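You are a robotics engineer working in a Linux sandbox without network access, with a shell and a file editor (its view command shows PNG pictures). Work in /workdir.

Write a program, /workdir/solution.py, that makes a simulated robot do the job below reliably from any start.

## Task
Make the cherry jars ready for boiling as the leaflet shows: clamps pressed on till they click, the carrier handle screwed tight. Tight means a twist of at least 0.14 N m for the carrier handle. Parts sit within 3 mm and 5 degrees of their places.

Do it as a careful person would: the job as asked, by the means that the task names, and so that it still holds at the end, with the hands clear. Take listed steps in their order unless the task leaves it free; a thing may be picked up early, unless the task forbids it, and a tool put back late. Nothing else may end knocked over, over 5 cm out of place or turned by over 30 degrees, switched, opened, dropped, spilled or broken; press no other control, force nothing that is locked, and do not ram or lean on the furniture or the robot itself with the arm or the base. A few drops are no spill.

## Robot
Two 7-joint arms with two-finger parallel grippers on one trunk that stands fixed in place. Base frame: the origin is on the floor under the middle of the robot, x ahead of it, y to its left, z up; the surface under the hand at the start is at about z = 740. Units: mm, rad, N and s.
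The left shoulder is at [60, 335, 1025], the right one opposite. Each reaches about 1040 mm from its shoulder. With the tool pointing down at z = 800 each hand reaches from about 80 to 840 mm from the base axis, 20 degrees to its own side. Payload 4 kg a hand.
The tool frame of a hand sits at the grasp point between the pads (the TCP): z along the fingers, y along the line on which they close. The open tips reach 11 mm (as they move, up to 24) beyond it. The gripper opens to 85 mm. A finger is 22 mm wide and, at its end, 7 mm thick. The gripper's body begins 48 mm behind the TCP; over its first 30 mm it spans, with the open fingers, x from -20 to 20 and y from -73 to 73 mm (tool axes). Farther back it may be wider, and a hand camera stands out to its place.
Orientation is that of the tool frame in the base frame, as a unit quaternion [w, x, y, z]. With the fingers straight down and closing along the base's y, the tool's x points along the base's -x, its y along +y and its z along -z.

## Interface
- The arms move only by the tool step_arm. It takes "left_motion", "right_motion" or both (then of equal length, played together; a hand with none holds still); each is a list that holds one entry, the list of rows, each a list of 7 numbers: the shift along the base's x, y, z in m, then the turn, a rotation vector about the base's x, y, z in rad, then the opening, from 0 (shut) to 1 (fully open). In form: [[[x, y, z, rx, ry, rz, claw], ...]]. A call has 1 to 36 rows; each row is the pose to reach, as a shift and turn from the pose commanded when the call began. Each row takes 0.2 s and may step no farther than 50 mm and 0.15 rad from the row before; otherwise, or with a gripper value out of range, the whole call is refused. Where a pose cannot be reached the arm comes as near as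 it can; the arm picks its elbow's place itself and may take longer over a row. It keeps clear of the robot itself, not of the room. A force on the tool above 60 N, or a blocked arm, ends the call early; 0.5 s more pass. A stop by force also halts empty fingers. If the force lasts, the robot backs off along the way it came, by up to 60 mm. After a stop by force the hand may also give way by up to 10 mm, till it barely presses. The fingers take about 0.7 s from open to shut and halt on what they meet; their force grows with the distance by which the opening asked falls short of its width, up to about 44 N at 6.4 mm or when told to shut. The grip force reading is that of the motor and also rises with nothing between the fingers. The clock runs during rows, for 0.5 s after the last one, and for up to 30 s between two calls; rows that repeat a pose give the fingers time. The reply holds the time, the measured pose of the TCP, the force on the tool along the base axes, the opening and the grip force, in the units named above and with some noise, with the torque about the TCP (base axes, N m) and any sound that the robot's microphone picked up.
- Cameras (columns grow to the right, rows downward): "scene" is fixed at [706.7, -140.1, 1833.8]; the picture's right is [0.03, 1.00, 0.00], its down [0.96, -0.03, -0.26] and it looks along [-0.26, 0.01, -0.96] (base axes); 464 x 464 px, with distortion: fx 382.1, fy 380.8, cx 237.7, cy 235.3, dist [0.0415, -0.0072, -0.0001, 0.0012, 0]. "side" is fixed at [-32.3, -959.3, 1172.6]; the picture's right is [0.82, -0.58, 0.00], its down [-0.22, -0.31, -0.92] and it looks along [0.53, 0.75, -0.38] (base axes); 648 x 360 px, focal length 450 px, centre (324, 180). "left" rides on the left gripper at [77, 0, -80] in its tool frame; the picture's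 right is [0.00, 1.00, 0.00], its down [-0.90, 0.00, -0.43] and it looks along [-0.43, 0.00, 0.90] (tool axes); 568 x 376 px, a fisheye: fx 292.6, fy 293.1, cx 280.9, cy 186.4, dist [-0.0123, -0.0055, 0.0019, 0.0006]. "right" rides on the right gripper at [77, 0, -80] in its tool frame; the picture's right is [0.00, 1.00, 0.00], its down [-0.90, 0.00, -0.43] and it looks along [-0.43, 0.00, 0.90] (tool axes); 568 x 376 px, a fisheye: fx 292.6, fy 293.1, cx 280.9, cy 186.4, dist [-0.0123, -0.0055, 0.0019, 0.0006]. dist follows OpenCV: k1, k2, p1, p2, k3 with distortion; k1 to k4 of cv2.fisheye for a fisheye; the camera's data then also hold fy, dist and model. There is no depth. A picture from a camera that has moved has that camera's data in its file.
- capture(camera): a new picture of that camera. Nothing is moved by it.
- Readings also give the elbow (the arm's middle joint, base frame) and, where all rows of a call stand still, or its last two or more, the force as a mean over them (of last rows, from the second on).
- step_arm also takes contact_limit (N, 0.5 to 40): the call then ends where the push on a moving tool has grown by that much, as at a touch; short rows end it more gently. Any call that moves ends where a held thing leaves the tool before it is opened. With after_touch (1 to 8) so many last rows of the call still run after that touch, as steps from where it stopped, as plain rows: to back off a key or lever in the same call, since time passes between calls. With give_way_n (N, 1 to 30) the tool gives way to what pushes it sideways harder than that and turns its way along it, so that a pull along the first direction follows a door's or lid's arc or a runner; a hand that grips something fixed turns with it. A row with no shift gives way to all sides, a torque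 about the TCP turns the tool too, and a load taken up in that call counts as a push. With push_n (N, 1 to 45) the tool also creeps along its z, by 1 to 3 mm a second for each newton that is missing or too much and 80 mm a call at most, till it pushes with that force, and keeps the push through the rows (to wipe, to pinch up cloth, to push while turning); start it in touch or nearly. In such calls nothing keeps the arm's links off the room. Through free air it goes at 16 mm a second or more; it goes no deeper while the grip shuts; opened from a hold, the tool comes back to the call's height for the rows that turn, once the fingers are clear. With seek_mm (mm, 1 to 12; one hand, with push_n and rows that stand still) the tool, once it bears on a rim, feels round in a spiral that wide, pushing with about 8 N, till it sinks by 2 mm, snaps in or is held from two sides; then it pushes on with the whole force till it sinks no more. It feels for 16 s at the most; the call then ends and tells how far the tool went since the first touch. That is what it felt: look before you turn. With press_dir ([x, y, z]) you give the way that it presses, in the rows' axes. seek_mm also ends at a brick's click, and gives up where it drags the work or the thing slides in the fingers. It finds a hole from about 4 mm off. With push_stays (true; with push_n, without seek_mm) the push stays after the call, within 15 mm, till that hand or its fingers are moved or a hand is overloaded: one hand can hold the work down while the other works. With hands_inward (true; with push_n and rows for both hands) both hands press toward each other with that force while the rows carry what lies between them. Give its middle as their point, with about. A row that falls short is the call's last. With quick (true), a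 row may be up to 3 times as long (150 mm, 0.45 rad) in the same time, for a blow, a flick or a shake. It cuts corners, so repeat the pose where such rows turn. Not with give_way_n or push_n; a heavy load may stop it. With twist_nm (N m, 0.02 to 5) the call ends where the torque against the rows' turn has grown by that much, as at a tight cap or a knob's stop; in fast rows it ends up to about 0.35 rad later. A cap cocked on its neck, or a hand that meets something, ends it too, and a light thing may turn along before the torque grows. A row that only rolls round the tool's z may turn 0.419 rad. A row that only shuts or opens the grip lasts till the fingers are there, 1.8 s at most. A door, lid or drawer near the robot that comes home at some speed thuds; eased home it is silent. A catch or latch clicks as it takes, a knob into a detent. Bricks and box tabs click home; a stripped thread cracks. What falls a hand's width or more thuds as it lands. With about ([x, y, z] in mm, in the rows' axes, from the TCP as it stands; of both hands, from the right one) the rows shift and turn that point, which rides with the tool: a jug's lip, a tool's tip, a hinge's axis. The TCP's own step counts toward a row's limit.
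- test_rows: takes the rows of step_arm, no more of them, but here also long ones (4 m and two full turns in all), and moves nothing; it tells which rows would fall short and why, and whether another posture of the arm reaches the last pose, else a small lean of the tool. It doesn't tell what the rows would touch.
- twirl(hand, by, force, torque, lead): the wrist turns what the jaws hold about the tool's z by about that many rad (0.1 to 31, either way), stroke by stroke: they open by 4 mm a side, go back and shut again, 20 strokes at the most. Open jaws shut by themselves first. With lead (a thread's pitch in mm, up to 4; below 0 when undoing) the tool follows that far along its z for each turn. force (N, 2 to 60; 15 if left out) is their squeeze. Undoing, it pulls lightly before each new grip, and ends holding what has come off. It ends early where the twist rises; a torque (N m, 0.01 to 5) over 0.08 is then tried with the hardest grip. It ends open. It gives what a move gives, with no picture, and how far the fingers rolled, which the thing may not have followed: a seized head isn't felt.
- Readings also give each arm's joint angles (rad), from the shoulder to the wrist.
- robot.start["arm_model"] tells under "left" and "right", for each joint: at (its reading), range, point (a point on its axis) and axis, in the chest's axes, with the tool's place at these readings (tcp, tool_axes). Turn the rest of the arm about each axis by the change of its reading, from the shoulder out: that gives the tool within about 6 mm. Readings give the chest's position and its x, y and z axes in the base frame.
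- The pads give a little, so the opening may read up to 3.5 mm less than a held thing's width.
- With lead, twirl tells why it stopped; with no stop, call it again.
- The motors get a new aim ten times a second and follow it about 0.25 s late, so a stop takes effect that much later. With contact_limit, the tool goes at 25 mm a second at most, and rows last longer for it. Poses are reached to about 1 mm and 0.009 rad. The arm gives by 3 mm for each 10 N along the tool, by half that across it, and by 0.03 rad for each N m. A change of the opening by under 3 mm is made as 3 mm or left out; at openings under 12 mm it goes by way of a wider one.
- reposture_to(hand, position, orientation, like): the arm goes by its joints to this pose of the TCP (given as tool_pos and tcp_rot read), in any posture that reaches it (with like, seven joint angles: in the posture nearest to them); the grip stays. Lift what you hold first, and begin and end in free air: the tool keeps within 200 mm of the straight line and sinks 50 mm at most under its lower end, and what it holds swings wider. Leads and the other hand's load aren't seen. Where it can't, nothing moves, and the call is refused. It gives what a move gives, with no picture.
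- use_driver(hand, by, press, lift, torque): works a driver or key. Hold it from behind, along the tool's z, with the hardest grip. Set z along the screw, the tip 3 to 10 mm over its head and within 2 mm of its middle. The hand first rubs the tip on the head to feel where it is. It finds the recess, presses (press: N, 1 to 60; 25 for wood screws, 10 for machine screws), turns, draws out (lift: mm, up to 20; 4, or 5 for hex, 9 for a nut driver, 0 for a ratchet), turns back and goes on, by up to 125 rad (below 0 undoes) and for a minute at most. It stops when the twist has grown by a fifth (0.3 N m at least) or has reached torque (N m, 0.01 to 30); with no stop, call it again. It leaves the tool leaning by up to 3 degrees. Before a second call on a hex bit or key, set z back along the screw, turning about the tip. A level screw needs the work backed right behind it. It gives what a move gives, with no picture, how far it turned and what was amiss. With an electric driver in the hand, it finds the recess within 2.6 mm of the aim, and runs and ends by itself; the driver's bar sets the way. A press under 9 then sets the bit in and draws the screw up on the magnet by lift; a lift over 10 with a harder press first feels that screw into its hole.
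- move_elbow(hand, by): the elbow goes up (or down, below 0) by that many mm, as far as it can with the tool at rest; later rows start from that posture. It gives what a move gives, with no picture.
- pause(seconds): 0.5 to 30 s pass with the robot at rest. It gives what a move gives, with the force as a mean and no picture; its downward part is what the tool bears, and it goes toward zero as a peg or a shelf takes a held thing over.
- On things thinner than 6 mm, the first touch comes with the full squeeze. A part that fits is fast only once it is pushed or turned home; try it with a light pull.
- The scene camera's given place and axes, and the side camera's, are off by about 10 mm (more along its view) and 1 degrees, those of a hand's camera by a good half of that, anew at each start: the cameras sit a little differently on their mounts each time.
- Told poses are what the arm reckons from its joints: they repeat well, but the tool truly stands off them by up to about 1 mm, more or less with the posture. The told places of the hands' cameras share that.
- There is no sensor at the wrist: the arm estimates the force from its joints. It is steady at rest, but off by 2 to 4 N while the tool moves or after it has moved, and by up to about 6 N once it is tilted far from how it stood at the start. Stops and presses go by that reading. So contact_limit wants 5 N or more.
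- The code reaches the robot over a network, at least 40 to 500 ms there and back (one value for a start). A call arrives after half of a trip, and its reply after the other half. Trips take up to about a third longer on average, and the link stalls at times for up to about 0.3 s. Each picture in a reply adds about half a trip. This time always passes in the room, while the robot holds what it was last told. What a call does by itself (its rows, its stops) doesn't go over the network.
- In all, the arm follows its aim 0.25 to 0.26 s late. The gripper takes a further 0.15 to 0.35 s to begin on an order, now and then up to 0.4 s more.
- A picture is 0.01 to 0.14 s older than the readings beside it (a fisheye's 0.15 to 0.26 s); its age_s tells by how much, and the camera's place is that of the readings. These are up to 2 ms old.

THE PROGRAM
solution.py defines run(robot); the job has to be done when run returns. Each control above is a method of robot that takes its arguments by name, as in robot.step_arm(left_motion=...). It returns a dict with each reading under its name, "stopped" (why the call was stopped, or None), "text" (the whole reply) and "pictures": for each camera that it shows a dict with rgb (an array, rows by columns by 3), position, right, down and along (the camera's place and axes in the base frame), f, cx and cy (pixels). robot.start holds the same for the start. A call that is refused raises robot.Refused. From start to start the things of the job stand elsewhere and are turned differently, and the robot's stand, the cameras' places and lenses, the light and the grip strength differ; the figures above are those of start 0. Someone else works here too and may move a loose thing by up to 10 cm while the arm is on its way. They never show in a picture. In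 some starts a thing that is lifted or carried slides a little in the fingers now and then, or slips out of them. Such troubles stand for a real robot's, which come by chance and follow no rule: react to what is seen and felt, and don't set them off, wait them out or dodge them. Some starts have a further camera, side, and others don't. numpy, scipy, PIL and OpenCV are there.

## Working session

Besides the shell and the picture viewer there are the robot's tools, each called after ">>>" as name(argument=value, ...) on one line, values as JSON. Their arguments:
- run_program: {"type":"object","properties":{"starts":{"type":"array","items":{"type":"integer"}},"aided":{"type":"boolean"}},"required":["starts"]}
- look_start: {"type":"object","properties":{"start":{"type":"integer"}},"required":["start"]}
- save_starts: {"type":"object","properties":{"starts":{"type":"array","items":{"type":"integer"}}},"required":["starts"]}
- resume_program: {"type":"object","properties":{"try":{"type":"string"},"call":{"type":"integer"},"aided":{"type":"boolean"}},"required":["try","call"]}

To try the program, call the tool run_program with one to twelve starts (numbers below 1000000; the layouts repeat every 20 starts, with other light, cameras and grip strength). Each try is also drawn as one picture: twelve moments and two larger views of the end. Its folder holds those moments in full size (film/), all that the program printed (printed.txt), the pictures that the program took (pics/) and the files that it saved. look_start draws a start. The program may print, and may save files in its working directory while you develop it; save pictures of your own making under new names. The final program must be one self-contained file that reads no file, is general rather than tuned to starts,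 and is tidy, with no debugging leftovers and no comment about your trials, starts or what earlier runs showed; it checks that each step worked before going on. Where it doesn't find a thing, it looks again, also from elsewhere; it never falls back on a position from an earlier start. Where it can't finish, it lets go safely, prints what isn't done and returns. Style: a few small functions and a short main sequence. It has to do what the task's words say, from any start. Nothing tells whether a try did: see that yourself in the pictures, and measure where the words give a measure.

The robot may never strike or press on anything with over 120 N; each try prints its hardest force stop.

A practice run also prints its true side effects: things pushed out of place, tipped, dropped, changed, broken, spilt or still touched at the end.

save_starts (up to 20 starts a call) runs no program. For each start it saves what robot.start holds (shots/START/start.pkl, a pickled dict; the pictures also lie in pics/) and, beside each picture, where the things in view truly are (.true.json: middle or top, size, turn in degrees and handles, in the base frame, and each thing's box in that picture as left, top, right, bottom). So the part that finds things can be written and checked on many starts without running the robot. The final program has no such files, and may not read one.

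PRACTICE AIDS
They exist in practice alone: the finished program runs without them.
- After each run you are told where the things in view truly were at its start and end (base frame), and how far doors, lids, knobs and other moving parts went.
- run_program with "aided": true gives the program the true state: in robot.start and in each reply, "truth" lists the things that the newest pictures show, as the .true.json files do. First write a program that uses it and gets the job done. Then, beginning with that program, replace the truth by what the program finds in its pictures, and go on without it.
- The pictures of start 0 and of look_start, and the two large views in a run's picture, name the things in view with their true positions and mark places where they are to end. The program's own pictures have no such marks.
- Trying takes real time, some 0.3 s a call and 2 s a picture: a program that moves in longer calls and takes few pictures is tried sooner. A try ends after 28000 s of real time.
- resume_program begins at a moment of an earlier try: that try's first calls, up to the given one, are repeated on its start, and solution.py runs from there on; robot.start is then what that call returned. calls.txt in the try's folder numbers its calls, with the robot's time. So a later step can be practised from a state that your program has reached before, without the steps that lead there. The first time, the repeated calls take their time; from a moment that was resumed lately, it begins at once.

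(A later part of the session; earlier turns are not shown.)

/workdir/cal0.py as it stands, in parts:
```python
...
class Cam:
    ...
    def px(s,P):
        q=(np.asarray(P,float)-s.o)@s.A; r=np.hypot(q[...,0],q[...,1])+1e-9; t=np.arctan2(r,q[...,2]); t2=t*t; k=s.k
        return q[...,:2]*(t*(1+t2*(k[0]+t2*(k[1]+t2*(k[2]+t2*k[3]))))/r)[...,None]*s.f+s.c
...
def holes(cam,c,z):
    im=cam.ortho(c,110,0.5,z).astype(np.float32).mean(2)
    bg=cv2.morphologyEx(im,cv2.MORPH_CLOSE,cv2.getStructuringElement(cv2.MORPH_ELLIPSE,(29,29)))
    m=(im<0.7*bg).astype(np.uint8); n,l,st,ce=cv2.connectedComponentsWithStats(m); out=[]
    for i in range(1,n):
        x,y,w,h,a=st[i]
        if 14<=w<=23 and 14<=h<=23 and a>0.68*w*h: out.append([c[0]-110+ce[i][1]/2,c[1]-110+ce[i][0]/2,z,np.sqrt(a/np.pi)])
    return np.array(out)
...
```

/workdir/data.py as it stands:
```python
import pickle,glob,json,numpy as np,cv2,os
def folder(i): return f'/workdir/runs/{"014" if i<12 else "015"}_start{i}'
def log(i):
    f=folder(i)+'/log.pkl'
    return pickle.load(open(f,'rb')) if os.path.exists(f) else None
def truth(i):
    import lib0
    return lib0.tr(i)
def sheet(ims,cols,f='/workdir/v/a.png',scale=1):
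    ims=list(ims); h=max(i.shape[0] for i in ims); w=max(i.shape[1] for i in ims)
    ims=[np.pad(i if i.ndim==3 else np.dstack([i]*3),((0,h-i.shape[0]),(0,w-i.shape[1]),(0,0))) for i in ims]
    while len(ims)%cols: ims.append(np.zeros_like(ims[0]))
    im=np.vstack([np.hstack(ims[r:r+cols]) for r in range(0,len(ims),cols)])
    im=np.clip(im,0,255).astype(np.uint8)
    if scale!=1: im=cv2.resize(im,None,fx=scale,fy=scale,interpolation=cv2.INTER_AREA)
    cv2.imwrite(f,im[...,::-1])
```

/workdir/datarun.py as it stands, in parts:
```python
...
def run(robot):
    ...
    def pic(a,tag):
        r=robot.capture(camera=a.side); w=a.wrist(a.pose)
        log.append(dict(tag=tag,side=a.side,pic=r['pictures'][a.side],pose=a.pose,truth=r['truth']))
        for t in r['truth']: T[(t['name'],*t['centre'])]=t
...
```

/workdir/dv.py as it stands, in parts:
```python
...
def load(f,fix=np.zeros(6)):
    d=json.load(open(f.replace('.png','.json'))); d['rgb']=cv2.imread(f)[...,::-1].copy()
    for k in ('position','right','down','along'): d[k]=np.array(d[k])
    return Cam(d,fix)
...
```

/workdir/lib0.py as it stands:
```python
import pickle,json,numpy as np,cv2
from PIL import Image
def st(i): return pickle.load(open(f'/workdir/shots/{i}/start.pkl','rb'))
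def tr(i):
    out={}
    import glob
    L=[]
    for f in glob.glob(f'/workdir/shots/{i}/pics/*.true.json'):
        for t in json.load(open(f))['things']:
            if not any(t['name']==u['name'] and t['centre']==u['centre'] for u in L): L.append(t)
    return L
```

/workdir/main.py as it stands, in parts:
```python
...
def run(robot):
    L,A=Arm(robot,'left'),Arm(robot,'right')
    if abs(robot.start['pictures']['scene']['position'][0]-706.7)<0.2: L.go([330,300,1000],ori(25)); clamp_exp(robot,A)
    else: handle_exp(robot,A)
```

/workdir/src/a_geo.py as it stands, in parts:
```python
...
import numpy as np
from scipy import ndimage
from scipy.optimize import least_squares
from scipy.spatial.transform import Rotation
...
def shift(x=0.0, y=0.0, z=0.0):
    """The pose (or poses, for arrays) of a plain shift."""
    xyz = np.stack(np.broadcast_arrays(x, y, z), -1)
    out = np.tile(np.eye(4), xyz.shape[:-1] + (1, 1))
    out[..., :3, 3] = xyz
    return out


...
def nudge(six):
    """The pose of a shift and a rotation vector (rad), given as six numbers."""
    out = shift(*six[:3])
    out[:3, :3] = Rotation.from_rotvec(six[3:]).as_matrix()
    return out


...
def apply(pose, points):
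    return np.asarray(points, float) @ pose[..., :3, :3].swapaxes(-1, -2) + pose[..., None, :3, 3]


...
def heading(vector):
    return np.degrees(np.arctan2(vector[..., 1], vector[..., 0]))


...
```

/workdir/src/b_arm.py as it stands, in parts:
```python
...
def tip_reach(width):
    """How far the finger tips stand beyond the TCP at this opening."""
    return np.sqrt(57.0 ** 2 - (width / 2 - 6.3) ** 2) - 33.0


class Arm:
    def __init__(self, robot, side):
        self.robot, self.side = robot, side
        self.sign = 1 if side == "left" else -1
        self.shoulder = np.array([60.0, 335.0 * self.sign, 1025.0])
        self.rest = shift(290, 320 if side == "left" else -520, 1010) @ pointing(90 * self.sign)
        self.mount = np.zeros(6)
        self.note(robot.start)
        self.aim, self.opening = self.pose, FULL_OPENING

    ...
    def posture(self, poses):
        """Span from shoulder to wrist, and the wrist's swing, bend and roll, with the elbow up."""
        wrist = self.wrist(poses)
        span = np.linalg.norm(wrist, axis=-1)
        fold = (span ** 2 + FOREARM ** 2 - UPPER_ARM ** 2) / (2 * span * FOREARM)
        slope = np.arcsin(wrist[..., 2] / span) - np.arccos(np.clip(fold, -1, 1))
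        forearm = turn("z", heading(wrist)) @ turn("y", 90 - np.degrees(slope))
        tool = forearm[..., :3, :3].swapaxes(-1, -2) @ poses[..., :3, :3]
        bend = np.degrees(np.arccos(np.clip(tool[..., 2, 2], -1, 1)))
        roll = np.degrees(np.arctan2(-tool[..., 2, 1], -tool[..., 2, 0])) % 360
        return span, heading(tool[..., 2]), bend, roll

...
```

View /workdir/v/a.png

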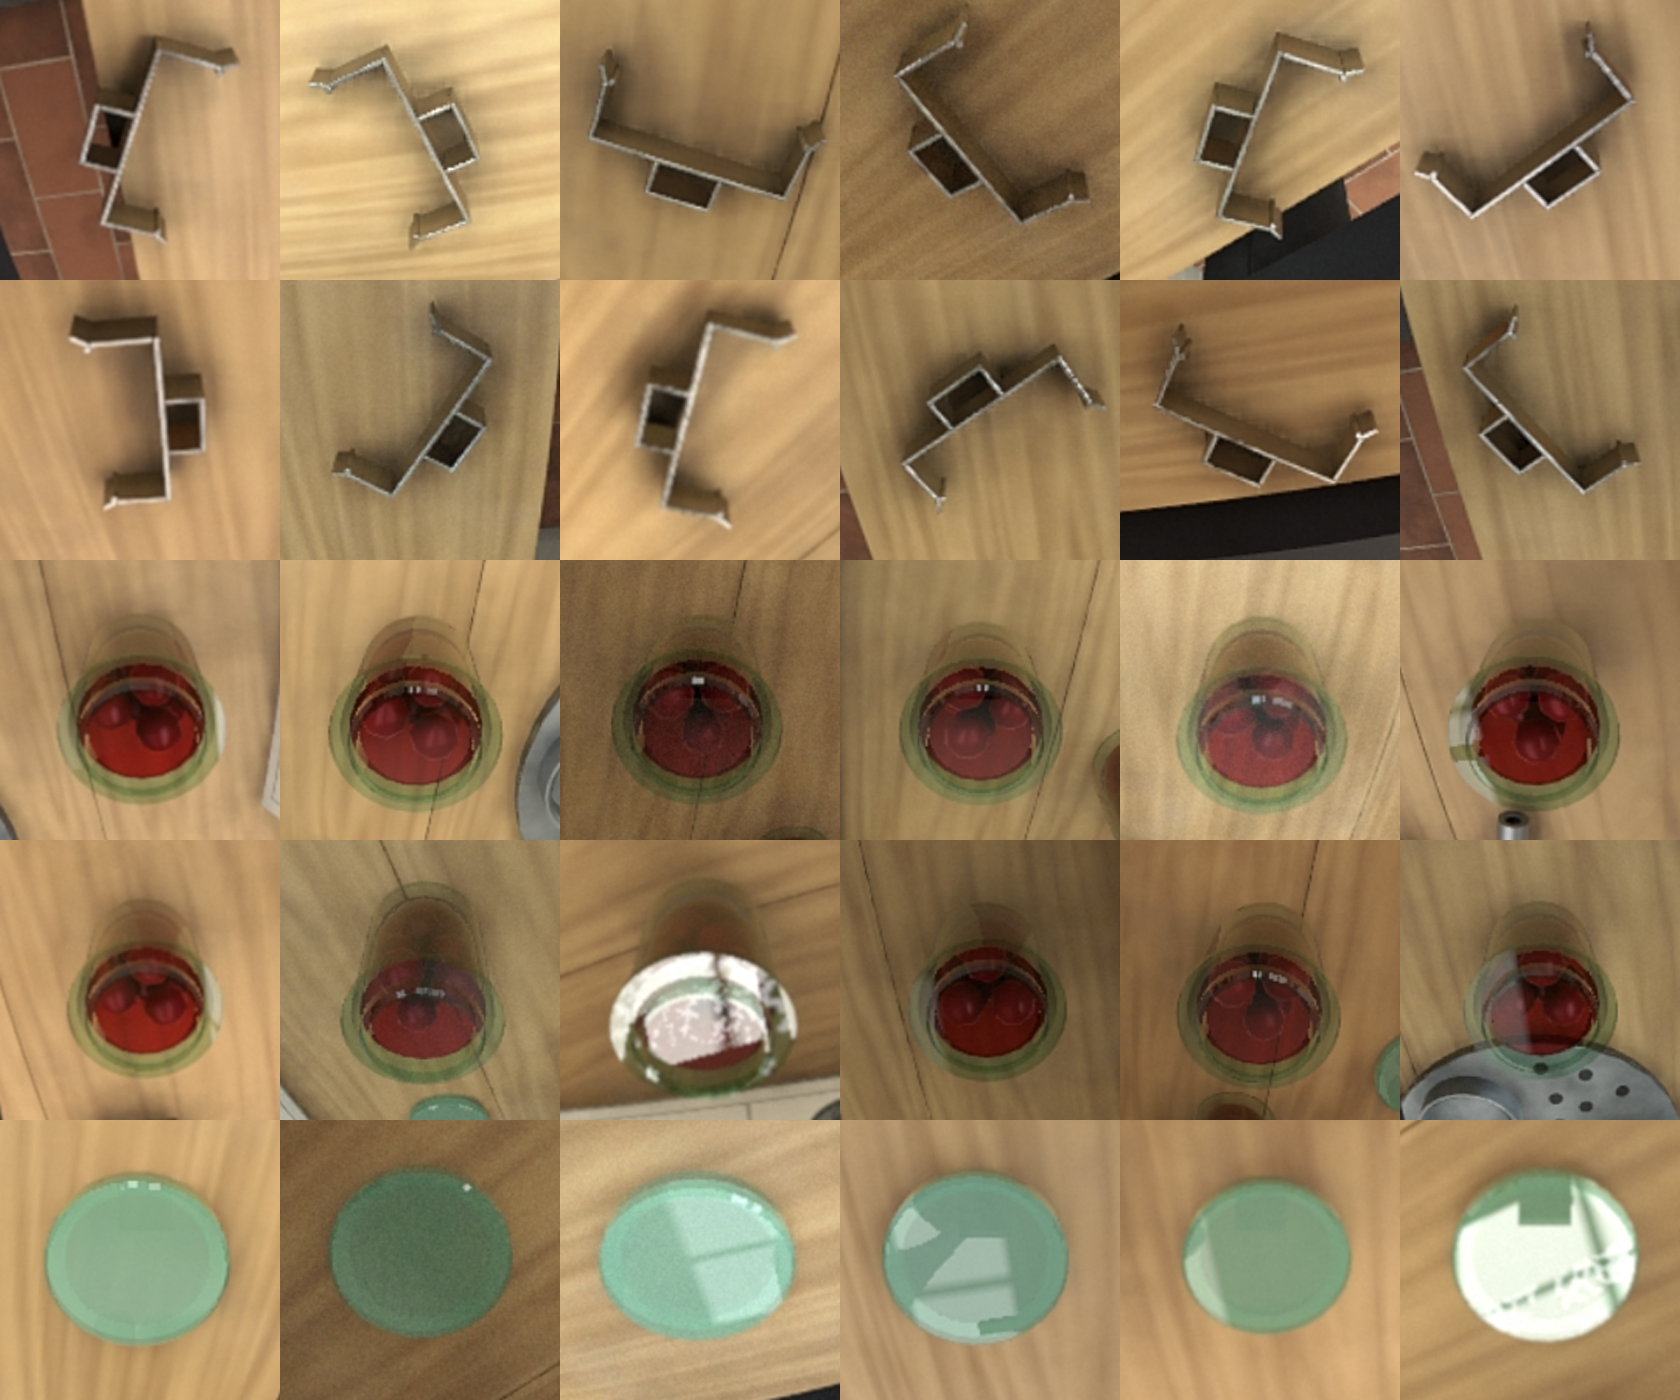

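```bash
cd /workdir; python - <<'E'
s=open('src/a_geo.py').read()
s=s.replace('''    """The pose of a shift and a rotation vector (rad), given as six numbers."""
    out = shift(*six[:3])
    out[:3, :3] = Rotation.from_rotvec(six[3:]).as_matrix()
''','''    """The pose (or poses) of a shift and a rotation vector, given as six numbers."""
    out = shift(*six.T[:3])
    out[..., :3, :3] = Rotation.from_rotvec(six[..., 3:], degrees=True).as_matrix()
''')
s=s.replace("from scipy import ndimage\n","from numpy.linalg import inv, norm\n").replace("np.linalg.norm","norm")
open('src/a_geo.py','w').write(s)
s=open('src/b_arm.py').read().replace("np.linalg.norm","norm").replace("self.mount = np.zeros(6)","self.mount = np.eye(4)")
open('src/b_arm.py','w').write(s)
E
cat > src/c_view.py <<'E'

# ---------------------------------------------------------------- pictures

def ramp(values, low, high):
    return np.clip((values - low) / (high - low), 0, 1)


def colours(rgb):
    """How well each pixel fits each named colour, judged against the counter's wood."""
    logs = np.log(cv2.GaussianBlur(rgb, (0, 0), 0.8) + 8)
    red, green, blue = np.moveaxis(logs, -1, 0)
    woody = (red - blue > 0.25) & (abs(red - green - 0.22) < 0.17) & (green > blue + 0.1) & (green > 4.3)
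    wood = np.median(logs[woody], axis=0) if woody.sum() > 2000 else np.log([180, 150, 105])
    red, green, blue = np.moveaxis(logs - wood, -1, 0)
    cool, pale = green - red, blue - green
    grey = ramp(pale, 0.12, 0.22) * ramp(abs(cool - 0.22), 0.2, 0.1)
    glare = grey * ramp(green, -0.1, 0.1)
    thin = cv2.morphologyEx(blue.astype(np.float32), cv2.MORPH_TOPHAT, np.ones((7, 7)))
    return {"wood": ramp(np.hypot(cool, pale), 0.16, 0.08) * ramp(green, -0.9, -0.6),
            "grey": grey,
            "dark": ramp(green, -0.5, -0.9),
            "green": np.maximum(ramp(cool, 0.22, 0.3) * ramp(pale, 0.3, 0.24), glare),
            "orange": ramp(cool, -0.2, -0.35) * ramp(pale, 0.08, 0),
            "red": ramp(cool, 0.2, 0.1) * ramp(pale, 0.05, 0.14),
            "glint": cv2.dilate(ramp(thin, 0.12, 0.3), np.ones((3, 3)))}


def edge_field(rgb):
    """The edges' strength and doubled direction per pixel, each edge scaled to its own contrast."""
    smooth = cv2.GaussianBlur(np.sqrt(rgb / rgb.mean()), (0, 0), 0.9)
    dx, dy = cv2.spatialGradient(smooth) if False else (cv2.Scharr(smooth, -1, 1, 0) / 32, cv2.Scharr(smooth, -1, 0, 1) / 32)
    peak = cv2.blur(cv2.dilate((dx * dx + dy * dy).sum(-1), np.ones((3, 3))), (3, 3))
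    return np.dstack([(dx * dx - dy * dy).sum(-1), (2 * dx * dy).sum(-1)]) / (peak[..., None] + 0.012 ** 2)


class View:
    """A picture from a hand's camera."""

    def __init__(self, arm, picture=None):
        picture = picture or arm.robot.capture(camera=arm.side)["pictures"][arm.side]
        self.arm, self.tool, self.lens = arm, arm.pose, picture
        self.told = shift(*picture["position"])
        self.told[:3, :3] = np.column_stack([picture[axis] for axis in ("right", "down", "along")])
        rgb = picture["rgb"].astype(np.float32)
        self.clear = self.unhidden(rgb.shape[:2], arm.width)
        self.colours = {name: (fit * self.clear).astype(np.float32) for name, fit in colours(rgb).items()}
        self.all_edges = edge_field(rgb)
        self.edges = self.all_edges * self.clear[..., None]

    @property
    def eye(self):
        return (self.told @ self.arm.mount)[:3, 3]

    def pixels(self, points, mount=None):
        camera = inv(self.told @ (self.arm.mount if mount is None else mount)).astype(np.float32)
        x, y, z = np.moveaxis(np.asarray(points, np.float32) @ camera[:3, :3].T + camera[:3, 3], -1, 0)
        off = np.sqrt(x * x + y * y) + 1e-6
        angle = np.arctan2(off, z)
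        scale = angle * np.polyval(np.float32([*self.lens["dist"][::-1], 1]), angle * angle) / off
        return x * scale * self.lens["f"] + self.lens["cx"], y * scale * self.lens["fy"] + self.lens["cy"]

    def unhidden(self, size, width):
        """1 where the picture shows the room, 0 on the fingers and outside the lens' circle."""
        mask = np.zeros(size, np.float32)
        cv2.circle(mask, (round(self.lens["cx"]), round(self.lens["cy"])), round(1.02 * self.lens["f"]), 1, -1)
        tip, half = tip_reach(width), width / 2
        for side in (1, -1):
            for block in ((12.5, half - 1, half + 9, tip - 40, tip + 1), (12, half, half + 17, tip - 40, tip - 8),
                          (21, half * 0.6, half + 35, -70, tip - 36), (38, 0, 40, -70, -62)):
                x, *ends = block
                corners = [(a, side * b, c) for a in (-x, x) for b in ends[:2] for c in ends[2:]]
                outline = np.column_stack(self.pixels(apply(self.tool, corners)))
                cv2.fillConvexPoly(mask, cv2.convexHull(outline.round().astype(np.int32)), 0)
        return mask

    def read(self, image, points):
        u, v = self.pixels(points)
        return np.concatenate([cv2.remap(image, u[i:i + 30000], v[i:i + 30000], cv2.INTER_LINEAR)
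                               for i in range(0, len(u), 30000)])

    def share(self, colour, poses, points):
        """For each pose, the share of its points that have this colour."""
        return self.read(self.colours[colour], apply(poses, points)).mean(-1)

    def match(self, edges, outline, poses):
        """For each pose, how well the outline's strokes lie along these edges, from 0 to 1."""
        middles = apply(poses, outline.mean(1))
        (u, v), (u2, v2) = self.pixels(middles), self.pixels(apply(poses, outline[:, 1]))
        du, dv = u2 - u, v2 - v
        field = np.concatenate([cv2.remap(edges, u[i:i + 30000], v[i:i + 30000], cv2.INTER_LINEAR)
                                for i in range(0, len(u), 30000)])
        along = field[..., 0] * (dv * dv - du * du) - field[..., 1] * 2 * du * dv
        return (along / (du * du + dv * dv + 1e-9)).mean(-1)

    def fit(self, outline, guess, spread, pivot=None, edges=None, doubt=0.01):
        """The pose near the guess that best fits the edges, and its match.

        The spread gives the leeway in shifts and turns about the pivot: the guess' place, if none is given.
        """
        pivot = shift(*guess[:3, 3]) if pivot is None else pivot
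        edges = self.edges if edges is None else edges
        spread, dice = np.array(spread, float), np.random.default_rng(0)
        mean, scatter = np.zeros(6), np.eye(6)
        for blur in (3, 2, 1.5, 1, 0.7, 0, 0, 0, 0, 0):
            tries = dice.multivariate_normal(mean, scatter, 300) * (spread > 0)
            poses = pivot @ nudge(tries * spread) @ inv(pivot) @ guess
            soft = cv2.GaussianBlur(edges, (0, 0), blur) * (1 + blur / 2) if blur else edges
            best = tries[np.argsort(doubt * (tries ** 2).sum(1) - self.match(soft, outline, poses))[:20]]
            mean, scatter = best.mean(0), 0.15 * scatter + 1.2 * np.cov(best.T)
        pose = pivot @ nudge(mean * spread) @ inv(pivot) @ guess
        return pose, self.match(edges, outline, pose[None])[0]


def strokes(*lines, length=3.0):
    """Polylines, cut into short strokes: the form in which outlines are matched."""
    out = []
    for line in lines:
        line = np.array(line, float)
        for a, b in zip(line, line[1:]):
            ends = np.linspace(a, b, max(round(norm(b - a) / length), 1) + 1)
            out += zip(ends, ends[1:])
    return np.array(out)


def arc(radius, z, start=0, end=360, count=None):
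    """Points on a level circle about the z axis."""
    angle = np.radians(np.linspace(start, end, count or max(round(radius * (end - start) / 200), 8) + 1))
    return np.column_stack([radius * np.cos(angle), radius * np.sin(angle), np.full(len(angle), z)])

E
cat > dev.py <<'E'
from data import *
import types
src=''.join(open(f).read() for f in sorted(glob.glob('/workdir/src/[a-d]_*.py')))
exec(src)
MOUNTS=pickle.load(open('/workdir/mounts.pkl','rb'))
def holemount(i):
    m=MOUNTS[i,'right'].copy(); m[3:]=np.degrees(m[3:]); return nudge(m)
def mkview(l,mount,width=85.):
    a=types.SimpleNamespace(pose=l['pose'],width=l.get('width',width),mount=mount,side=l['side'])
    v=View(a,l['pic']); v.rgb=l['pic']['rgb']; return v
def draw(v,outline,pose,half=80,sc=3,col=(0,255,255),centre=None):
    P=apply(pose,outline.mean(1)); u,w=v.pixels(P)
    c=np.array([(u.min()+u.max())/2,(w.min()+w.max())/2] if centre is None else centre).round().astype(int)
    M=np.array([[sc,0,(half-c[0])*sc],[0,sc,(half-c[1])*sc]],float)
    im=cv2.warpAffine(v.rgb,M,(int(2*half*sc),)*2,flags=cv2.INTER_CUBIC)
    for a,b in zip(u,w): cv2.circle(im,(int(round((a-c[0]+half)*sc)),int(round((b-c[1]+half)*sc))),1,col,-1)
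    return im
def label(im,t): cv2.putText(im,t,(3,14),cv2.FONT_HERSHEY_SIMPLEX,0.45,(255,255,255),1); return im
E
cat > t1.py <<'E'
from dev import *
import time
def fingers(hx=11,tip=10.5,base=-26.5,yi=43,yo=49.5,ym=44.5,ch=1):
    L=[]
    for s in(1,-1):
        L+=[[(hx,s*yo,base),(hx,s*yo,tip),(hx,s*yi,tip),(-hx,s*yi,tip),(-hx,s*yi,base)],[(hx,s*ym,base),(hx,s*ym,tip)]]
    return strokes(*L,length=2)
V={i:mkview(log(i)[3],holemount(i)) for i in range(20) if log(i)}
p=dict(hx=10,tip=10.5,base=-26.5,yi=43,yo=49.5,ym=44.5)
for it in range(3):
    F=fingers(**p); fit={i:v.fit(F,v.tool,[1.5,1.5,1.5,0,0,0],v.tool,v.all_edges) for i,v in V.items()}
    D=np.array([(inv(V[i].tool)@f[0])[:3,3] for i,f in fit.items()]); print(p,D.mean(0).round(2),D.std(0).round(2),np.round([f[1] for f in fit.values()],2))
    fit={i:(f[0]@shift(*-D.mean(0)*[0,0,0]),) for i,f in fit.items()}
    for k in ('hx','tip','yi','yo','ym')*2:
        c=p[k]+np.arange(-1,1.01,.1)
        sc=[sum(V[i].match(V[i].all_edges,fingers(**{**p,k:x}),f[0][None])[0] for i,f in fit.items()) for x in c]
        p[k]=round(float(c[np.argmax(sc)]),1)
print(D.round(1).tolist())
sheet([draw(V[i],F,fit[i][0],half=190,sc=3,centre=(284,400))[:500] for i in (0,14)]+[cv2.resize(V[0].rgb*(0.4+0.6*V[0].clear[...,None]),None,fx=2,fy=2)[300:]],1)
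E
time python t1.py
```

```text
{'hx': 10, 'tip': 10.5, 'base': -26.5, 'yi': 43, 'yo': 49.5, 'ym': 44.5} [ 0.86 -0.25  0.76] [0.88 1.26 0.44] [0.55 0.54 0.53 0.51 0.52 0.57 0.53 0.58 0.57 0.58 0.54 0.54 0.54 0.54
 0.57 0.54 0.53 0.62]
{'hx': 10.2, 'tip': 9.6, 'base': -26.5, 'yi': 42.3, 'yo': 49.6, 'ym': 44.4} [ 0.75 -0.25  0.22] [0.89 1.25 0.45] [0.77 0.75 0.76 0.71 0.74 0.77 0.74 0.78 0.77 0.79 0.73 0.74 0.77 0.76
 0.79 0.75 0.75 0.79]
{'hx': 10.2, 'tip': 9.0, 'base': -26.5, 'yi': 42.2, 'yo': 49.6, 'ym': 44.4} [ 0.76 -0.25  0.26] [0.89 1.25 0.39] [0.77 0.76 0.76 0.73 0.76 0.78 0.75 0.79 0.78 0.79 0.75 0.74 0.78 0.76
 0.8  0.76 0.76 0.8 ]
[[1.4, 1.6, 0.3], [2.0, -0.5, 1.3], [0.7, 1.0, 0.8], [-0.3, 1.4, 0.1], [-0.3, 0.5, 0.4], [1.6, -0.9, 0.1], [0.3, -1.5, 0.2], [0.8, 1.2, 0.0], [-0.9, -1.7, -0.1], [1.6, 0.6, 0.2], [0.9, 1.7, 0.2], [1.8, -1.4, 0.6], [1.3, 0.2, 0.4], [1.7, -0.3, 0.6], [-1.0, -1.7, -0.5], [0.6, -1.6, -0.1], [0.4, -2.1, 0.1], [1.0, -1.0, 0.0]]
real	0m10.266s
user	0m9.795s
sys	0m0.647s
```

View /workdir/v/a.png

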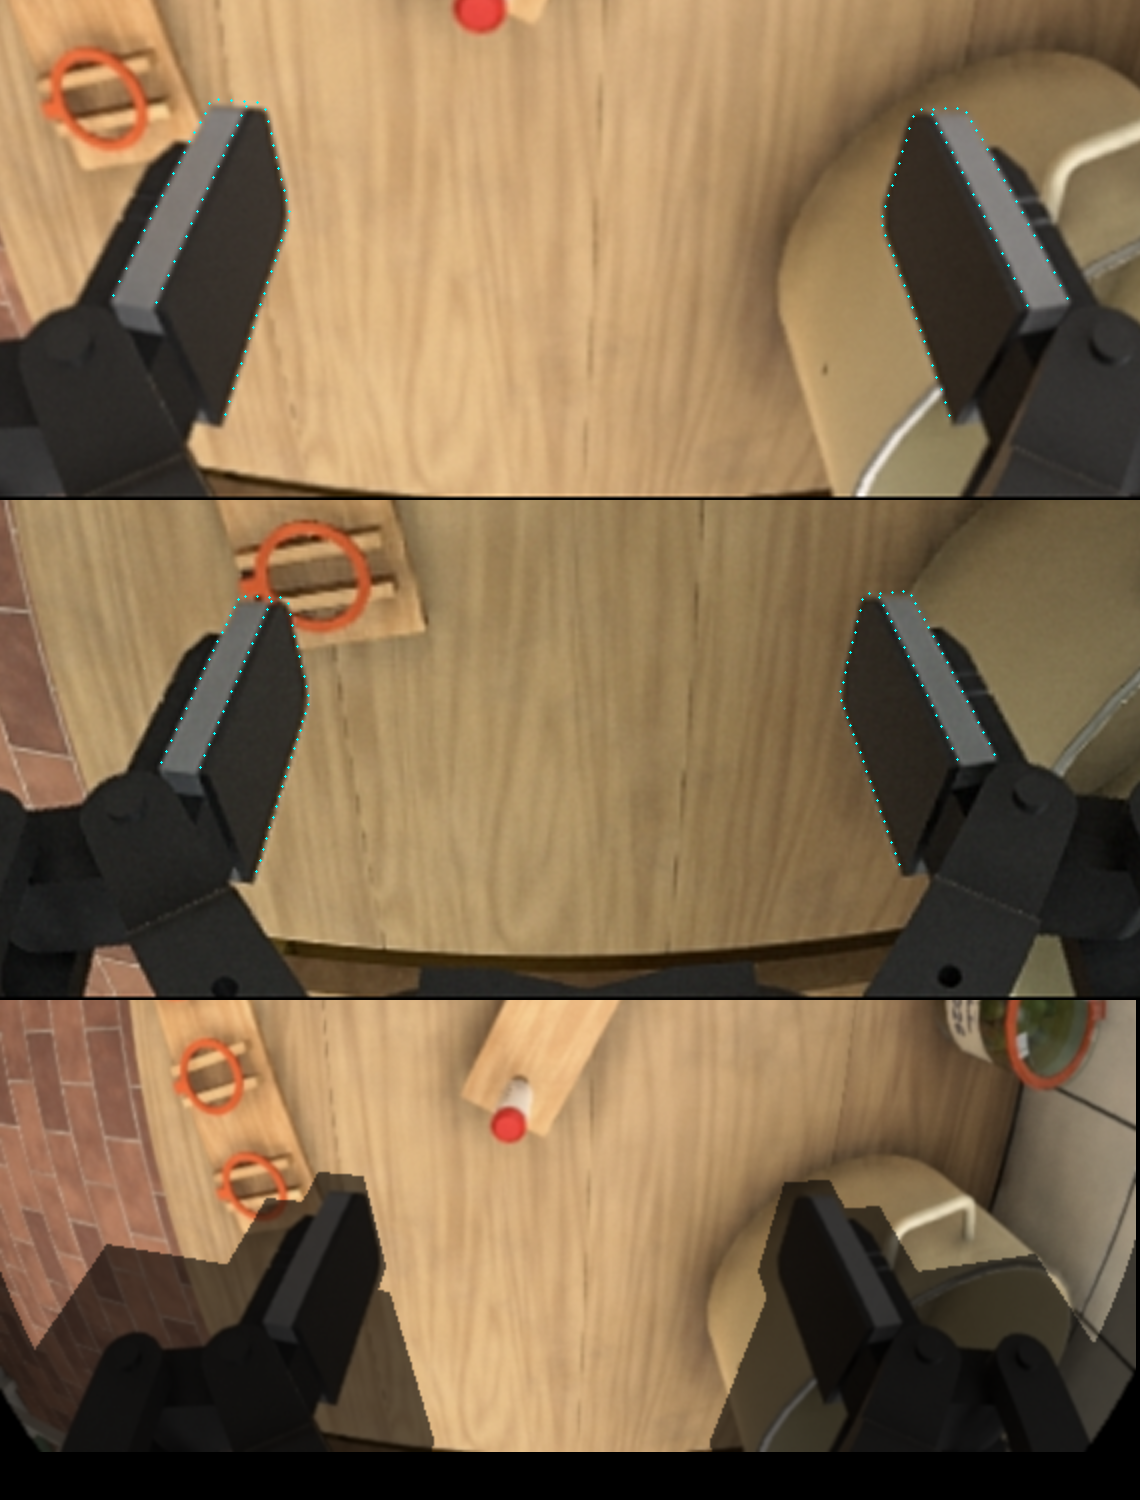

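```bash
cd /workdir; python - <<'E'
s=open('src/c_view.py').read()
s=s.replace("cv2.spatialGradient(smooth) if False else (cv2.Scharr(smooth, -1, 1, 0) / 32, cv2.Scharr(smooth, -1, 0, 1) / 32)","cv2.Scharr(smooth, -1, 1, 0) / 32, cv2.Scharr(smooth, -1, 0, 1) / 32")
s=s.replace("(21, half * 0.6, half + 35, -70, tip - 36), (38, 0, 40, -70, -62)","(18, half * 0.8, half + 26, -70, tip - 40), (38, 0, 40, -70, -62)")
open('src/c_view.py','w').write(s)
E
cat > t2.py <<'E'
from dev import *
from cal0 import Cam,holes
def fingers(hx=11,px=10.5,tip=9.6,gt=9.6,base=-26,yi=42.3,yo=49.4,ym=44.2):
    L=[]
    for s in(1,-1):
        L+=[[(hx,s*yo,base),(hx,s*yo,gt),(hx,s*ym,gt),(hx,s*ym,base)],[(px-3,s*yi,tip),(-px+2,s*yi,tip)],[(-px,s*yi,tip-2),(-px,s*yi,base)]]
    return strokes(*L,length=2)
V={i:mkview(log(i)[3],holemount(i)) for i in range(20) if log(i)}
p=dict(hx=11,px=10,tip=9.6,gt=9.6,yi=42.3,yo=49.4,ym=44.2)
for it in range(4):
    F=fingers(**p); fit={i:v.fit(F,v.tool,[1.5,1.5,1.5,0,0,0],v.tool,v.all_edges) for i,v in V.items()}
    D=np.array([(inv(V[i].tool)@f[0])[:3,3] for i,f in fit.items()]); print(p,D.mean(0).round(2),D.std(0).round(2),np.mean([f[1] for f in fit.values()]).round(2))
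    fit={i:(f[0]@shift(*-D.mean(0)*[1,0,1]),) for i,f in fit.items()}
    for k in ('gt','tip','yi','yo','ym','px')*2:
        c=p[k]+np.arange(-1,1.01,.1)
        sc=[sum(V[i].match(V[i].all_edges,fingers(**{**p,k:x}),f[0][None])[0] for i,f in fit.items()) for x in c]
        p[k]=round(float(c[np.argmax(sc)]),1)
F=fingers(**p); print(p)
def model(c,yaw,z=750.):
    P=[(r,a+30+120*k+yaw) for k in range(3) for r,a in((45,0),(65,9),(65,-9),(87,0),(87,18),(87,-18))]
    r,a=np.array(P).T; a=np.radians(a); return np.c_[c[0]+r*np.cos(a),c[1]+r*np.sin(a),np.full(18,z)]
for i,v in V.items():
    L=log(i); C=[t for t in truth(i) if t['name']=='jar carrier'][0]; ref=model(C['centre'],C['yaw'])
    fp=v.fit(F,v.tool,[1.5,1.5,1.5,0,0,0],v.tool,v.all_edges)[0]; fuv=np.array(v.pixels(apply(fp,F[::8,0])))
    obs=[]
    for l in L:
        if l['side']=='right' and l['tag'] in('cal','survey'):
            c=Cam(l['pic'],MOUNTS[i,'right']); h=holes(c,C['centre'],750)
            if len(h)<8: continue
            D=norm(h[:,None,:2]-ref[None,:,:2],axis=2); ok=D.min(1)<4
            obs.append((l['pic'],c.px(h[ok,:3]),D.argmin(1)[ok]))
    def res(x,w):
        X=model(x[6:8],x[8],x[9]); m=x[:6].copy(); m[3:]=np.degrees(m[3:])
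        from scipy.spatial.transform import Rotation as R_
        c=Cam(v.lens,x[:6])
        return np.concatenate([(Cam(p,x[:6]).px(X[k])-uv).ravel() for p,uv,k in obs]+[w*(c.px(apply(v.tool,F[::8,0]))-fuv.T).ravel(),[(x[9]-750)*.01]])
    out=[]
    for w in (3,):
        s=least_squares(res,np.r_[MOUNTS[i,'right'],C['centre'][:2],C['yaw'],750],args=(w,),x_scale=[1,1,1,.005,.005,.005,1,1,1,1]); x=s.x
        print(i,(x[:3]-MOUNTS[i,'right'][:3]).round(1),np.degrees(x[3:6]-MOUNTS[i,'right'][3:]).round(2),'rms',s.fun.std().round(2),(x[6:]-[*C['centre'][:2],C['yaw'],750]).round(1))
E
time python t2.py
```

```text
{'hx': 11, 'px': 10, 'tip': 9.6, 'gt': 9.6, 'yi': 42.3, 'yo': 49.4, 'ym': 44.2} [ 0.29 -0.24  0.24] [0.9  1.24 0.46] 0.78
{'hx': 11, 'px': 9.8, 'tip': 10.3, 'gt': 8.1, 'yi': 42.4, 'yo': 49.6, 'ym': 44.4} [ 0.01 -0.25 -0.  ] [0.89 1.25 0.39] 0.84
{'hx': 11, 'px': 9.8, 'tip': 10.3, 'gt': 8.1, 'yi': 42.4, 'yo': 49.6, 'ym': 44.4} [ 0.01 -0.25 -0.  ] [0.89 1.25 0.39] 0.84
{'hx': 11, 'px': 9.8, 'tip': 10.3, 'gt': 8.1, 'yi': 42.4, 'yo': 49.6, 'ym': 44.4} [ 0.01 -0.25 -0.  ] [0.89 1.25 0.39] 0.84
{'hx': 11, 'px': 9.8, 'tip': 10.3, 'gt': 8.1, 'yi': 42.4, 'yo': 49.6, 'ym': 44.4}
0 [-2.6  0.8  0.4] [ 0.16  0.46 -0.1 ] rms 0.51 [ 0.6  1.6  0.7 -0.2]
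1 [ 0.8  2.  -0.5] [ 0.28 -0.15  0.03] rms 0.34 [-0.1  2.6  0.6  1.2]
2 [-1.6  0.2 -0.5] [ 0.02  0.31 -0.08] rms 0.32 [1.7 1.2 0.2 0.3]
3 [-2.1 -1.4 -0.1] [-0.23  0.37 -0.04] rms 0.5 [ 1.3 -1.2  0.3 -0.5]
4 [-0.8 -1.1 -0.7] [-0.22  0.15 -0.02] rms 0.33 [ 1.1 -0.5  0.   0.1]
5 [1.3 0.9 0.3] [ 0.16 -0.24  0.05] rms 0.36 [-0.7  0.9 -0.2  0.1]
6 [ 2.4 -0.5  0. ] [-0.07 -0.44  0.08] rms 0.47 [-1.6 -0.2 -0.2 -0.4]
7 [-1.9  0.1  0.2] [ 0.03  0.33 -0.04] rms 0.35 [ 1.6  1.  -0.2 -0.2]
9 [ 2.8 -1.9 -0.1] [-0.26 -0.49  0.09] rms 0.56 [-1.6 -0.6 -0.7 -1.1]
10 [-1.   0.9  0.4] [ 0.14  0.2  -0.06] rms 0.28 [-0.1  1.6  0.5  0.3]
11 [-2.6  0.3 -0.1] [ 0.09  0.46 -0.04] rms 0.48 [ 1.7  1.3 -0.1 -0.5]
13 [ 2.1  1.6 -0.2] [ 0.24 -0.37  0.06] rms 0.49 [-0.9  1.8 -0.2  0.9]
14 [-0.3  0.8  0. ] [ 0.12  0.05 -0.01] rms 0.17 [-0.1  1.7  0.1  0.4]
15 [0.4 1.2 0.2] [ 0.19 -0.08  0.01] rms 0.28 [ 0.   1.  -0.4  0.3]
16 [ 2.7 -2.4  0.2] [-0.36 -0.5   0.09] rms 0.63 [-1.6 -1.4  0.  -1.5]
17 [ 2.5 -0.3  0.5] [-0.03 -0.43  0.06] rms 0.45 [-1.8  1.   0.2 -0.4]
18 [ 3.4 -0.3  0.1] [ 0.05 -0.62  0.14] rms 0.62 [-2.   0.6 -0.1 -1.2]
19 [1.7 0.2 0.2] [ 0.04 -0.31  0.06] rms 0.29 [-1.3  0.3 -0.5 -0.1]
real	0m30.048s
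user	0m29.059s
sys	0m1.697s
```

```bash
cd /workdir; cat > t3.py <<'E'
from dev import *
from cal0 import Cam,holes
def fingers(hx=11,px=9.8,tip=10.3,gt=8.1,base=-26,yi=42.4,yo=49.6,ym=44.4):
    L=[]
    for s in(1,-1):
        L+=[[(hx,s*yo,base),(hx,s*yo,gt),(hx,s*ym,gt),(hx,s*ym,base)],[(px-3,s*yi,tip),(-px+2,s*yi,tip)],[(-px,s*yi,tip-2),(-px,s*yi,base)]]
    return strokes(*L,length=2)
F=fingers()
def model(c,yaw,z=750.):
    P=[(r,a+30+120*k+yaw) for k in range(3) for r,a in((45,0),(65,9),(65,-9),(87,0),(87,18),(87,-18))]
    r,a=np.array(P).T; a=np.radians(a); return np.c_[c[0]+r*np.cos(a),c[1]+r*np.sin(a),np.full(18,z)]
for i in (0,1,3,9,16,18):
    L=log(i); C=[t for t in truth(i) if t['name']=='jar carrier'][0]; ref=model(C['centre'],C['yaw'])
    obs=[]
    for l in L:
        if l['side']=='right' and l['tag'] in('cal','survey'):
            c=Cam(l['pic'],MOUNTS[i,'right']); h=holes(c,C['centre'],750)
            if len(h)<8: continue
            v=mkview(l,holemount(i))
            D=norm(h[:,None,:2]-ref[None,:,:2],axis=2); ok=D.min(1)<4
            fp=v.fit(F,v.tool,[1.5,1.5,1.5,0,0,0],v.tool,v.all_edges)[0]
            obs.append((v,c.px(h[ok,:3]),D.argmin(1)[ok]))
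            print(i,l['tag'],round(heading(-v.tool[:3,0])),(inv(v.tool)@fp)[:3,3].round(1),'cam in tool',(inv(v.tool)@v.told)[:3,3].round(1),np.array(l['pic']['along'])@v.tool[:3,:3].round(3)) if i==18 else 0
    fuv=np.array(v.pixels(apply(fp,F[::8,0]))).T
    def px(v,P,m):
        c=Cam(v.lens,np.r_[m[:3],np.radians(m[3:6])]); return c.px(P)
    def res(x,tilt):
        X=model(x[6:8],x[8],x[9]); r=[]
        for w,uv,k in obs:
            E=shift(*w.tool[:3,3])@nudge(np.r_[0,0,0,x[10:12]*tilt,0])@shift(*-w.tool[:3,3])
            r.append((px(w,apply(E,X[k]),x)-uv).ravel())
        return np.concatenate(r+[3*(px(v,apply(v.tool,F[::8,0]),x)-fuv).ravel(),[(x[9]-750)*.01],x[10:]*.01])
    for tilt in (0,1):
        s=least_squares(res,np.r_[np.zeros(6),C['centre'][:2],C['yaw'],750,0,0],args=(tilt,)); x=s.x
        print(i,x[:6].round(2),'rms',s.fun.std().round(2),(x[6:10]-[*C['centre'][:2],C['yaw'],750]).round(1),x[10:].round(2))
E
time python t3.py
```

```text
0 [-4.31 -4.23  1.64 -0.9  -0.01 -0.89] rms 0.47 [ 0.3  1.4  0.5 -0.4] [0. 0.]
0 [-4.31 -4.44  1.7  -1.02 -0.01 -0.89] rms 0.43 [ 0.4  2.4  0.5 -0.1] [-0.32  0.02]
1 [-1.24 -2.62 -1.69 -0.2  -0.49 -0.45] rms 0.43 [-0.   2.3  0.7 -0.2] [0. 0.]
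1 [-1.34 -2.75 -1.66 -0.27 -0.45 -0.46] rms 0.4 [-0.4  2.9  0.8  0.1] [-0.22 -0.14]
3 [ 8.91  3.73  4.79 -0.2  -0.73 -0.18] rms 0.45 [ 0.9 -1.   0.  -0.4] [0. 0.]
3 [ 9.05  3.67  4.82 -0.24 -0.79 -0.17] rms 0.42 [ 1.6 -0.8  0.  -0.3] [-0.09  0.22]
9 [  4.51  -7.06 -11.01  -0.33   0.37   0.75] rms 0.26 [-1.3 -0.5 -0.4  0.4] [0. 0.]
9 [  4.55  -6.94 -11.04  -0.27   0.35   0.75] rms 0.24 [-1.2 -0.9 -0.4  0.2] [0.15 0.05]
16 [-0.63  8.44  5.06 -0.1  -0.3   0.28] rms 0.28 [-1.2 -1.2  0.3  0.1] [0. 0.]
16 [-0.65  8.47  5.06 -0.08 -0.29  0.28] rms 0.27 [-1.3 -1.4  0.3  0.1] [ 0.06 -0.04]
18 survey -90 [-0.2 -1.8 -0.2] cam in tool [ 77.2  -1.4 -79.1] [-4.302554e-01  4.640000e-04  9.025598e-01]
18 survey -90 [-0.3 -1.6 -0.2] cam in tool [ 77.3  -1.4 -79.1] [-0.4312216  0.0024904  0.9022978]
18 survey -90 [-0.4 -1.6 -0.2] cam in tool [ 77.2  -1.1 -79.1] [-0.4308612 -0.0010004  0.9025544]
18 cal -40 [ 0.7 -0.9 -0.5] cam in tool [ 78.2  -0.4 -79.6] [-4.312078e-01  1.826000e-04  9.022964e-01]
18 cal -130 [-1.3 -1.8 -0.1] cam in tool [ 76.2  -1.4 -79.2] [-0.4308998  0.0009358  0.9025184]
18 cal 140 [-1.8  0.1 -0. ] cam in tool [ 75.8   0.3 -79.1] [-0.4311459  0.0020282  0.9019222]
18 cal 60 [-0.2  1.1  0.1] cam in tool [ 77.1   1.6 -79.2] [-4.291518e-01 -4.930000e-04  9.033323e-01]
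18 [ 1.23 -5.1  -0.7   0.57  0.93 -0.  ] rms 0.36 [-1.7  0.5  0.4  0.3] [0. 0.]
18 [ 1.11 -5.17 -0.69  0.54  0.99 -0.01] rms 0.32 [-2.2  0.9  0.4  0.4] [-0.13 -0.19]
real	0m7.594s
user	0m7.676s
sys	0m0.265s
```

```bash
cd /workdir; cat > t4.py <<'E'
from dev import *
import lib0
for i in (0,3,9,16,18):
    L=log(i); s=lib0.st(i)
    for side in('right','left'):
        O=np.array([l['pic']['position']-apply(l['pose'],[[77,0,-80]])[0] for l in L if l['side']==side])
        P=np.array([l['pose'][:3,3] for l in L if l['side']==side])
        A=np.c_[np.ones(len(P)),(P-P.mean(0))/300]; co=np.linalg.lstsq(A,O,rcond=None)[0]
        print(i,side,O.mean(0).round(2),O.std(0).round(2),(O-A@co).std(0).round(2),'start',(s['pictures'][side]['position']-s[side+'_tool_pos']-np.array([-77,0,80])).round(1))
E
python t4.py
```

```text
0 right [ 0.89  1.12 -0.71] [0.25 0.19 0.21] [0.22 0.17 0.17] start [ 0.8  1.  -0.7]
0 left [-0.68  0.08 -0.56] [0.21 0.19 0.13] [0.19 0.16 0.12] start [-0.6  0.  -0.4]
3 right [ 1.38 -0.68 -0.87] [0.25 0.16 0.17] [0.22 0.16 0.15] start [ 1.3 -0.8 -1. ]
3 left [-0.14  0.74 -0.56] [0.19 0.21 0.2 ] [0.13 0.2  0.17] start [ 0.2  0.9 -0.9]
9 right [-1.19 -1.   -0.74] [0.14 0.18 0.23] [0.13 0.14 0.21] start [-1.1 -1.1 -0.9]
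9 left [ 0.73 -0.04 -0.59] [0.15 0.18 0.12] [0.1  0.16 0.1 ] start [ 0.7  0.2 -0.4]
16 right [-1.45 -1.04 -0.83] [0.19 0.22 0.21] [0.16 0.21 0.19] start [-1.2 -1.  -0.9]
16 left [ 0.71 -0.04 -0.56] [0.18 0.22 0.23] [0.15 0.19 0.19] start [ 1.2  0.3 -0.7]
18 right [-1.37  0.5  -0.66] [0.22 0.17 0.21] [0.21 0.15 0.17] start [-1.4  0.6 -0.6]
18 left [ 0.2  -0.61 -0.45] [0.23 0.21 0.31] [0.15 0.18 0.27] start [ 0.1 -0.7 -0.5]
```

```bash
cd /workdir
python - <<'E'
s=open('src/c_view.py').read()
s=s.replace('''self.told = shift(*picture["position"])''','''self.told = arm.pose @ shift(77, 0, -80)''')
open('src/c_view.py','w').write(s)
E
cat > t5.py <<'E'
from dev import *
def fingers(hx=11,px=9.8,tip=10.3,gt=8.1,base=-26,yi=42.4,yo=49.6,ym=44.4):
    L=[]
    for s in(1,-1):
        L+=[[(hx,s*yo,base),(hx,s*yo,gt),(hx,s*ym,gt),(hx,s*ym,base)],[(px-3,s*yi,tip),(-px+2,s*yi,tip)],[(-px,s*yi,tip-2),(-px,s*yi,base)]]
    return strokes(*L,length=2)
F=fingers()
def model(c,yaw,z=750.):
    P=[(r,a+30+120*k+yaw) for k in range(3) for r,a in((45,0),(65,9),(65,-9),(87,0),(87,18),(87,-18))]
    r,a=np.array(P).T; a=np.radians(a); return np.c_[c[0]+r*np.cos(a),c[1]+r*np.sin(a),np.full(18,z)]
from cal0 import Cam,holes
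out={}; DD=[]
for i in range(20):
    L=log(i)
    if not L: continue
    C=[t for t in truth(i) if t['name']=='jar carrier'][0]; ref=model(C['centre'],C['yaw'])
    obs=[]
    for l in L:
        if l['side']=='right' and l['tag'] in('cal','survey'):
            c=Cam(l['pic'],MOUNTS[i,'right']); h=holes(c,C['centre'],750)
            if len(h)<8: continue
            v=mkview(l,holemount(i))
            D=norm(h[:,None,:2]-ref[None,:,:2],axis=2); ok=D.min(1)<4
            obs.append((v,c.px(h[ok,:3]),D.argmin(1)[ok]))
    def px(v,P,m):
        return Cam({**v.lens,'position':v.told[:3,3]},np.r_[m[:3],np.radians(m[3:6])]).px(P)
    def res(x):
        X=model(x[6:8],x[8]); return np.concatenate([(px(w,X[k],x)-uv).ravel() for w,uv,k in obs])
    s=least_squares(res,np.r_[np.zeros(6),C['centre'][:2],C['yaw']]); x=s.x
    v.arm.mount=nudge(x[:6]); out[i]=v.arm.mount
    fp=v.fit(F,v.tool,[1.5,1.5,1.5,0,0,0],v.tool,v.all_edges)[0]; DD.append((inv(v.tool)@fp)[:3,3])
    print(i,'rms',s.fun.std().round(2),(x[6:9]-[*C['centre'][:2],C['yaw']]).round(1),DD[-1].round(2))
print(np.mean(DD,0),np.std(DD,0)); pickle.dump(out,open('mounts2.pkl','wb'))
E
time python t5.py
```

```text
0 rms 0.12 [-0.6  0.5  0.4] [-0.61  0.29 -0.08]
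1 rms 0.17 [0.4 1.1 0.5] [-0.32 -0.33  0.02]
2 rms 0.18 [0.3 0.9 0. ] [-0.65 -0.23  0.01]
3 rms 0.19 [-0.4 -0.4  0.3] [-0.12  0.41  0.2 ]
4 rms 0.21 [ 0.3  0.8 -0. ] [-0.3   0.04  0.27]
5 rms 0.16 [ 0.  -0.5 -0.2] [-0.22  0.03 -0.28]
6 rms 0.1 [0.2 0.2 0. ] [-0.31 -0.09  0.23]
7 rms 0.16 [ 0.3  0.3 -0.3] [-0.66  0.09 -0.24]
9 rms 0.15 [-0.3  0.5 -0.4] [-0.07 -0.09  0.22]
10 rms 0.13 [-0.6  0.4  0.3] [-0.27 -0.21 -0.82]
11 rms 0.18 [ 0.   0.7 -0.3] [-0.59  0.15 -0.25]
13 rms 0.23 [-0.1  0.  -0. ] [-0.41 -0.47  0.37]
14 rms 0.14 [0.2 0.2 0.1] [-0.75  0.17 -0.52]
15 rms 0.16 [ 0.  -0.2 -0.4] [-0.44  0.   -0.19]
16 rms 0.2 [-0.  -0.3  0.3] [-0.42  0.04 -0.52]
17 rms 0.12 [-0.3  0.8  0.3] [-0.23 -0.04 -0.33]
18 rms 0.21 [-0.5  0.   0.2] [-0.33 -0.39 -0.06]
19 rms 0.17 [-0.3 -0.1 -0.5] [-0.6   0.49 -0.49]
[-0.40490679 -0.00819393 -0.13609902] [0.1942995  0.2523889  0.31861235]
real	0m17.907s
user	0m18.126s
sys	0m0.529s
```

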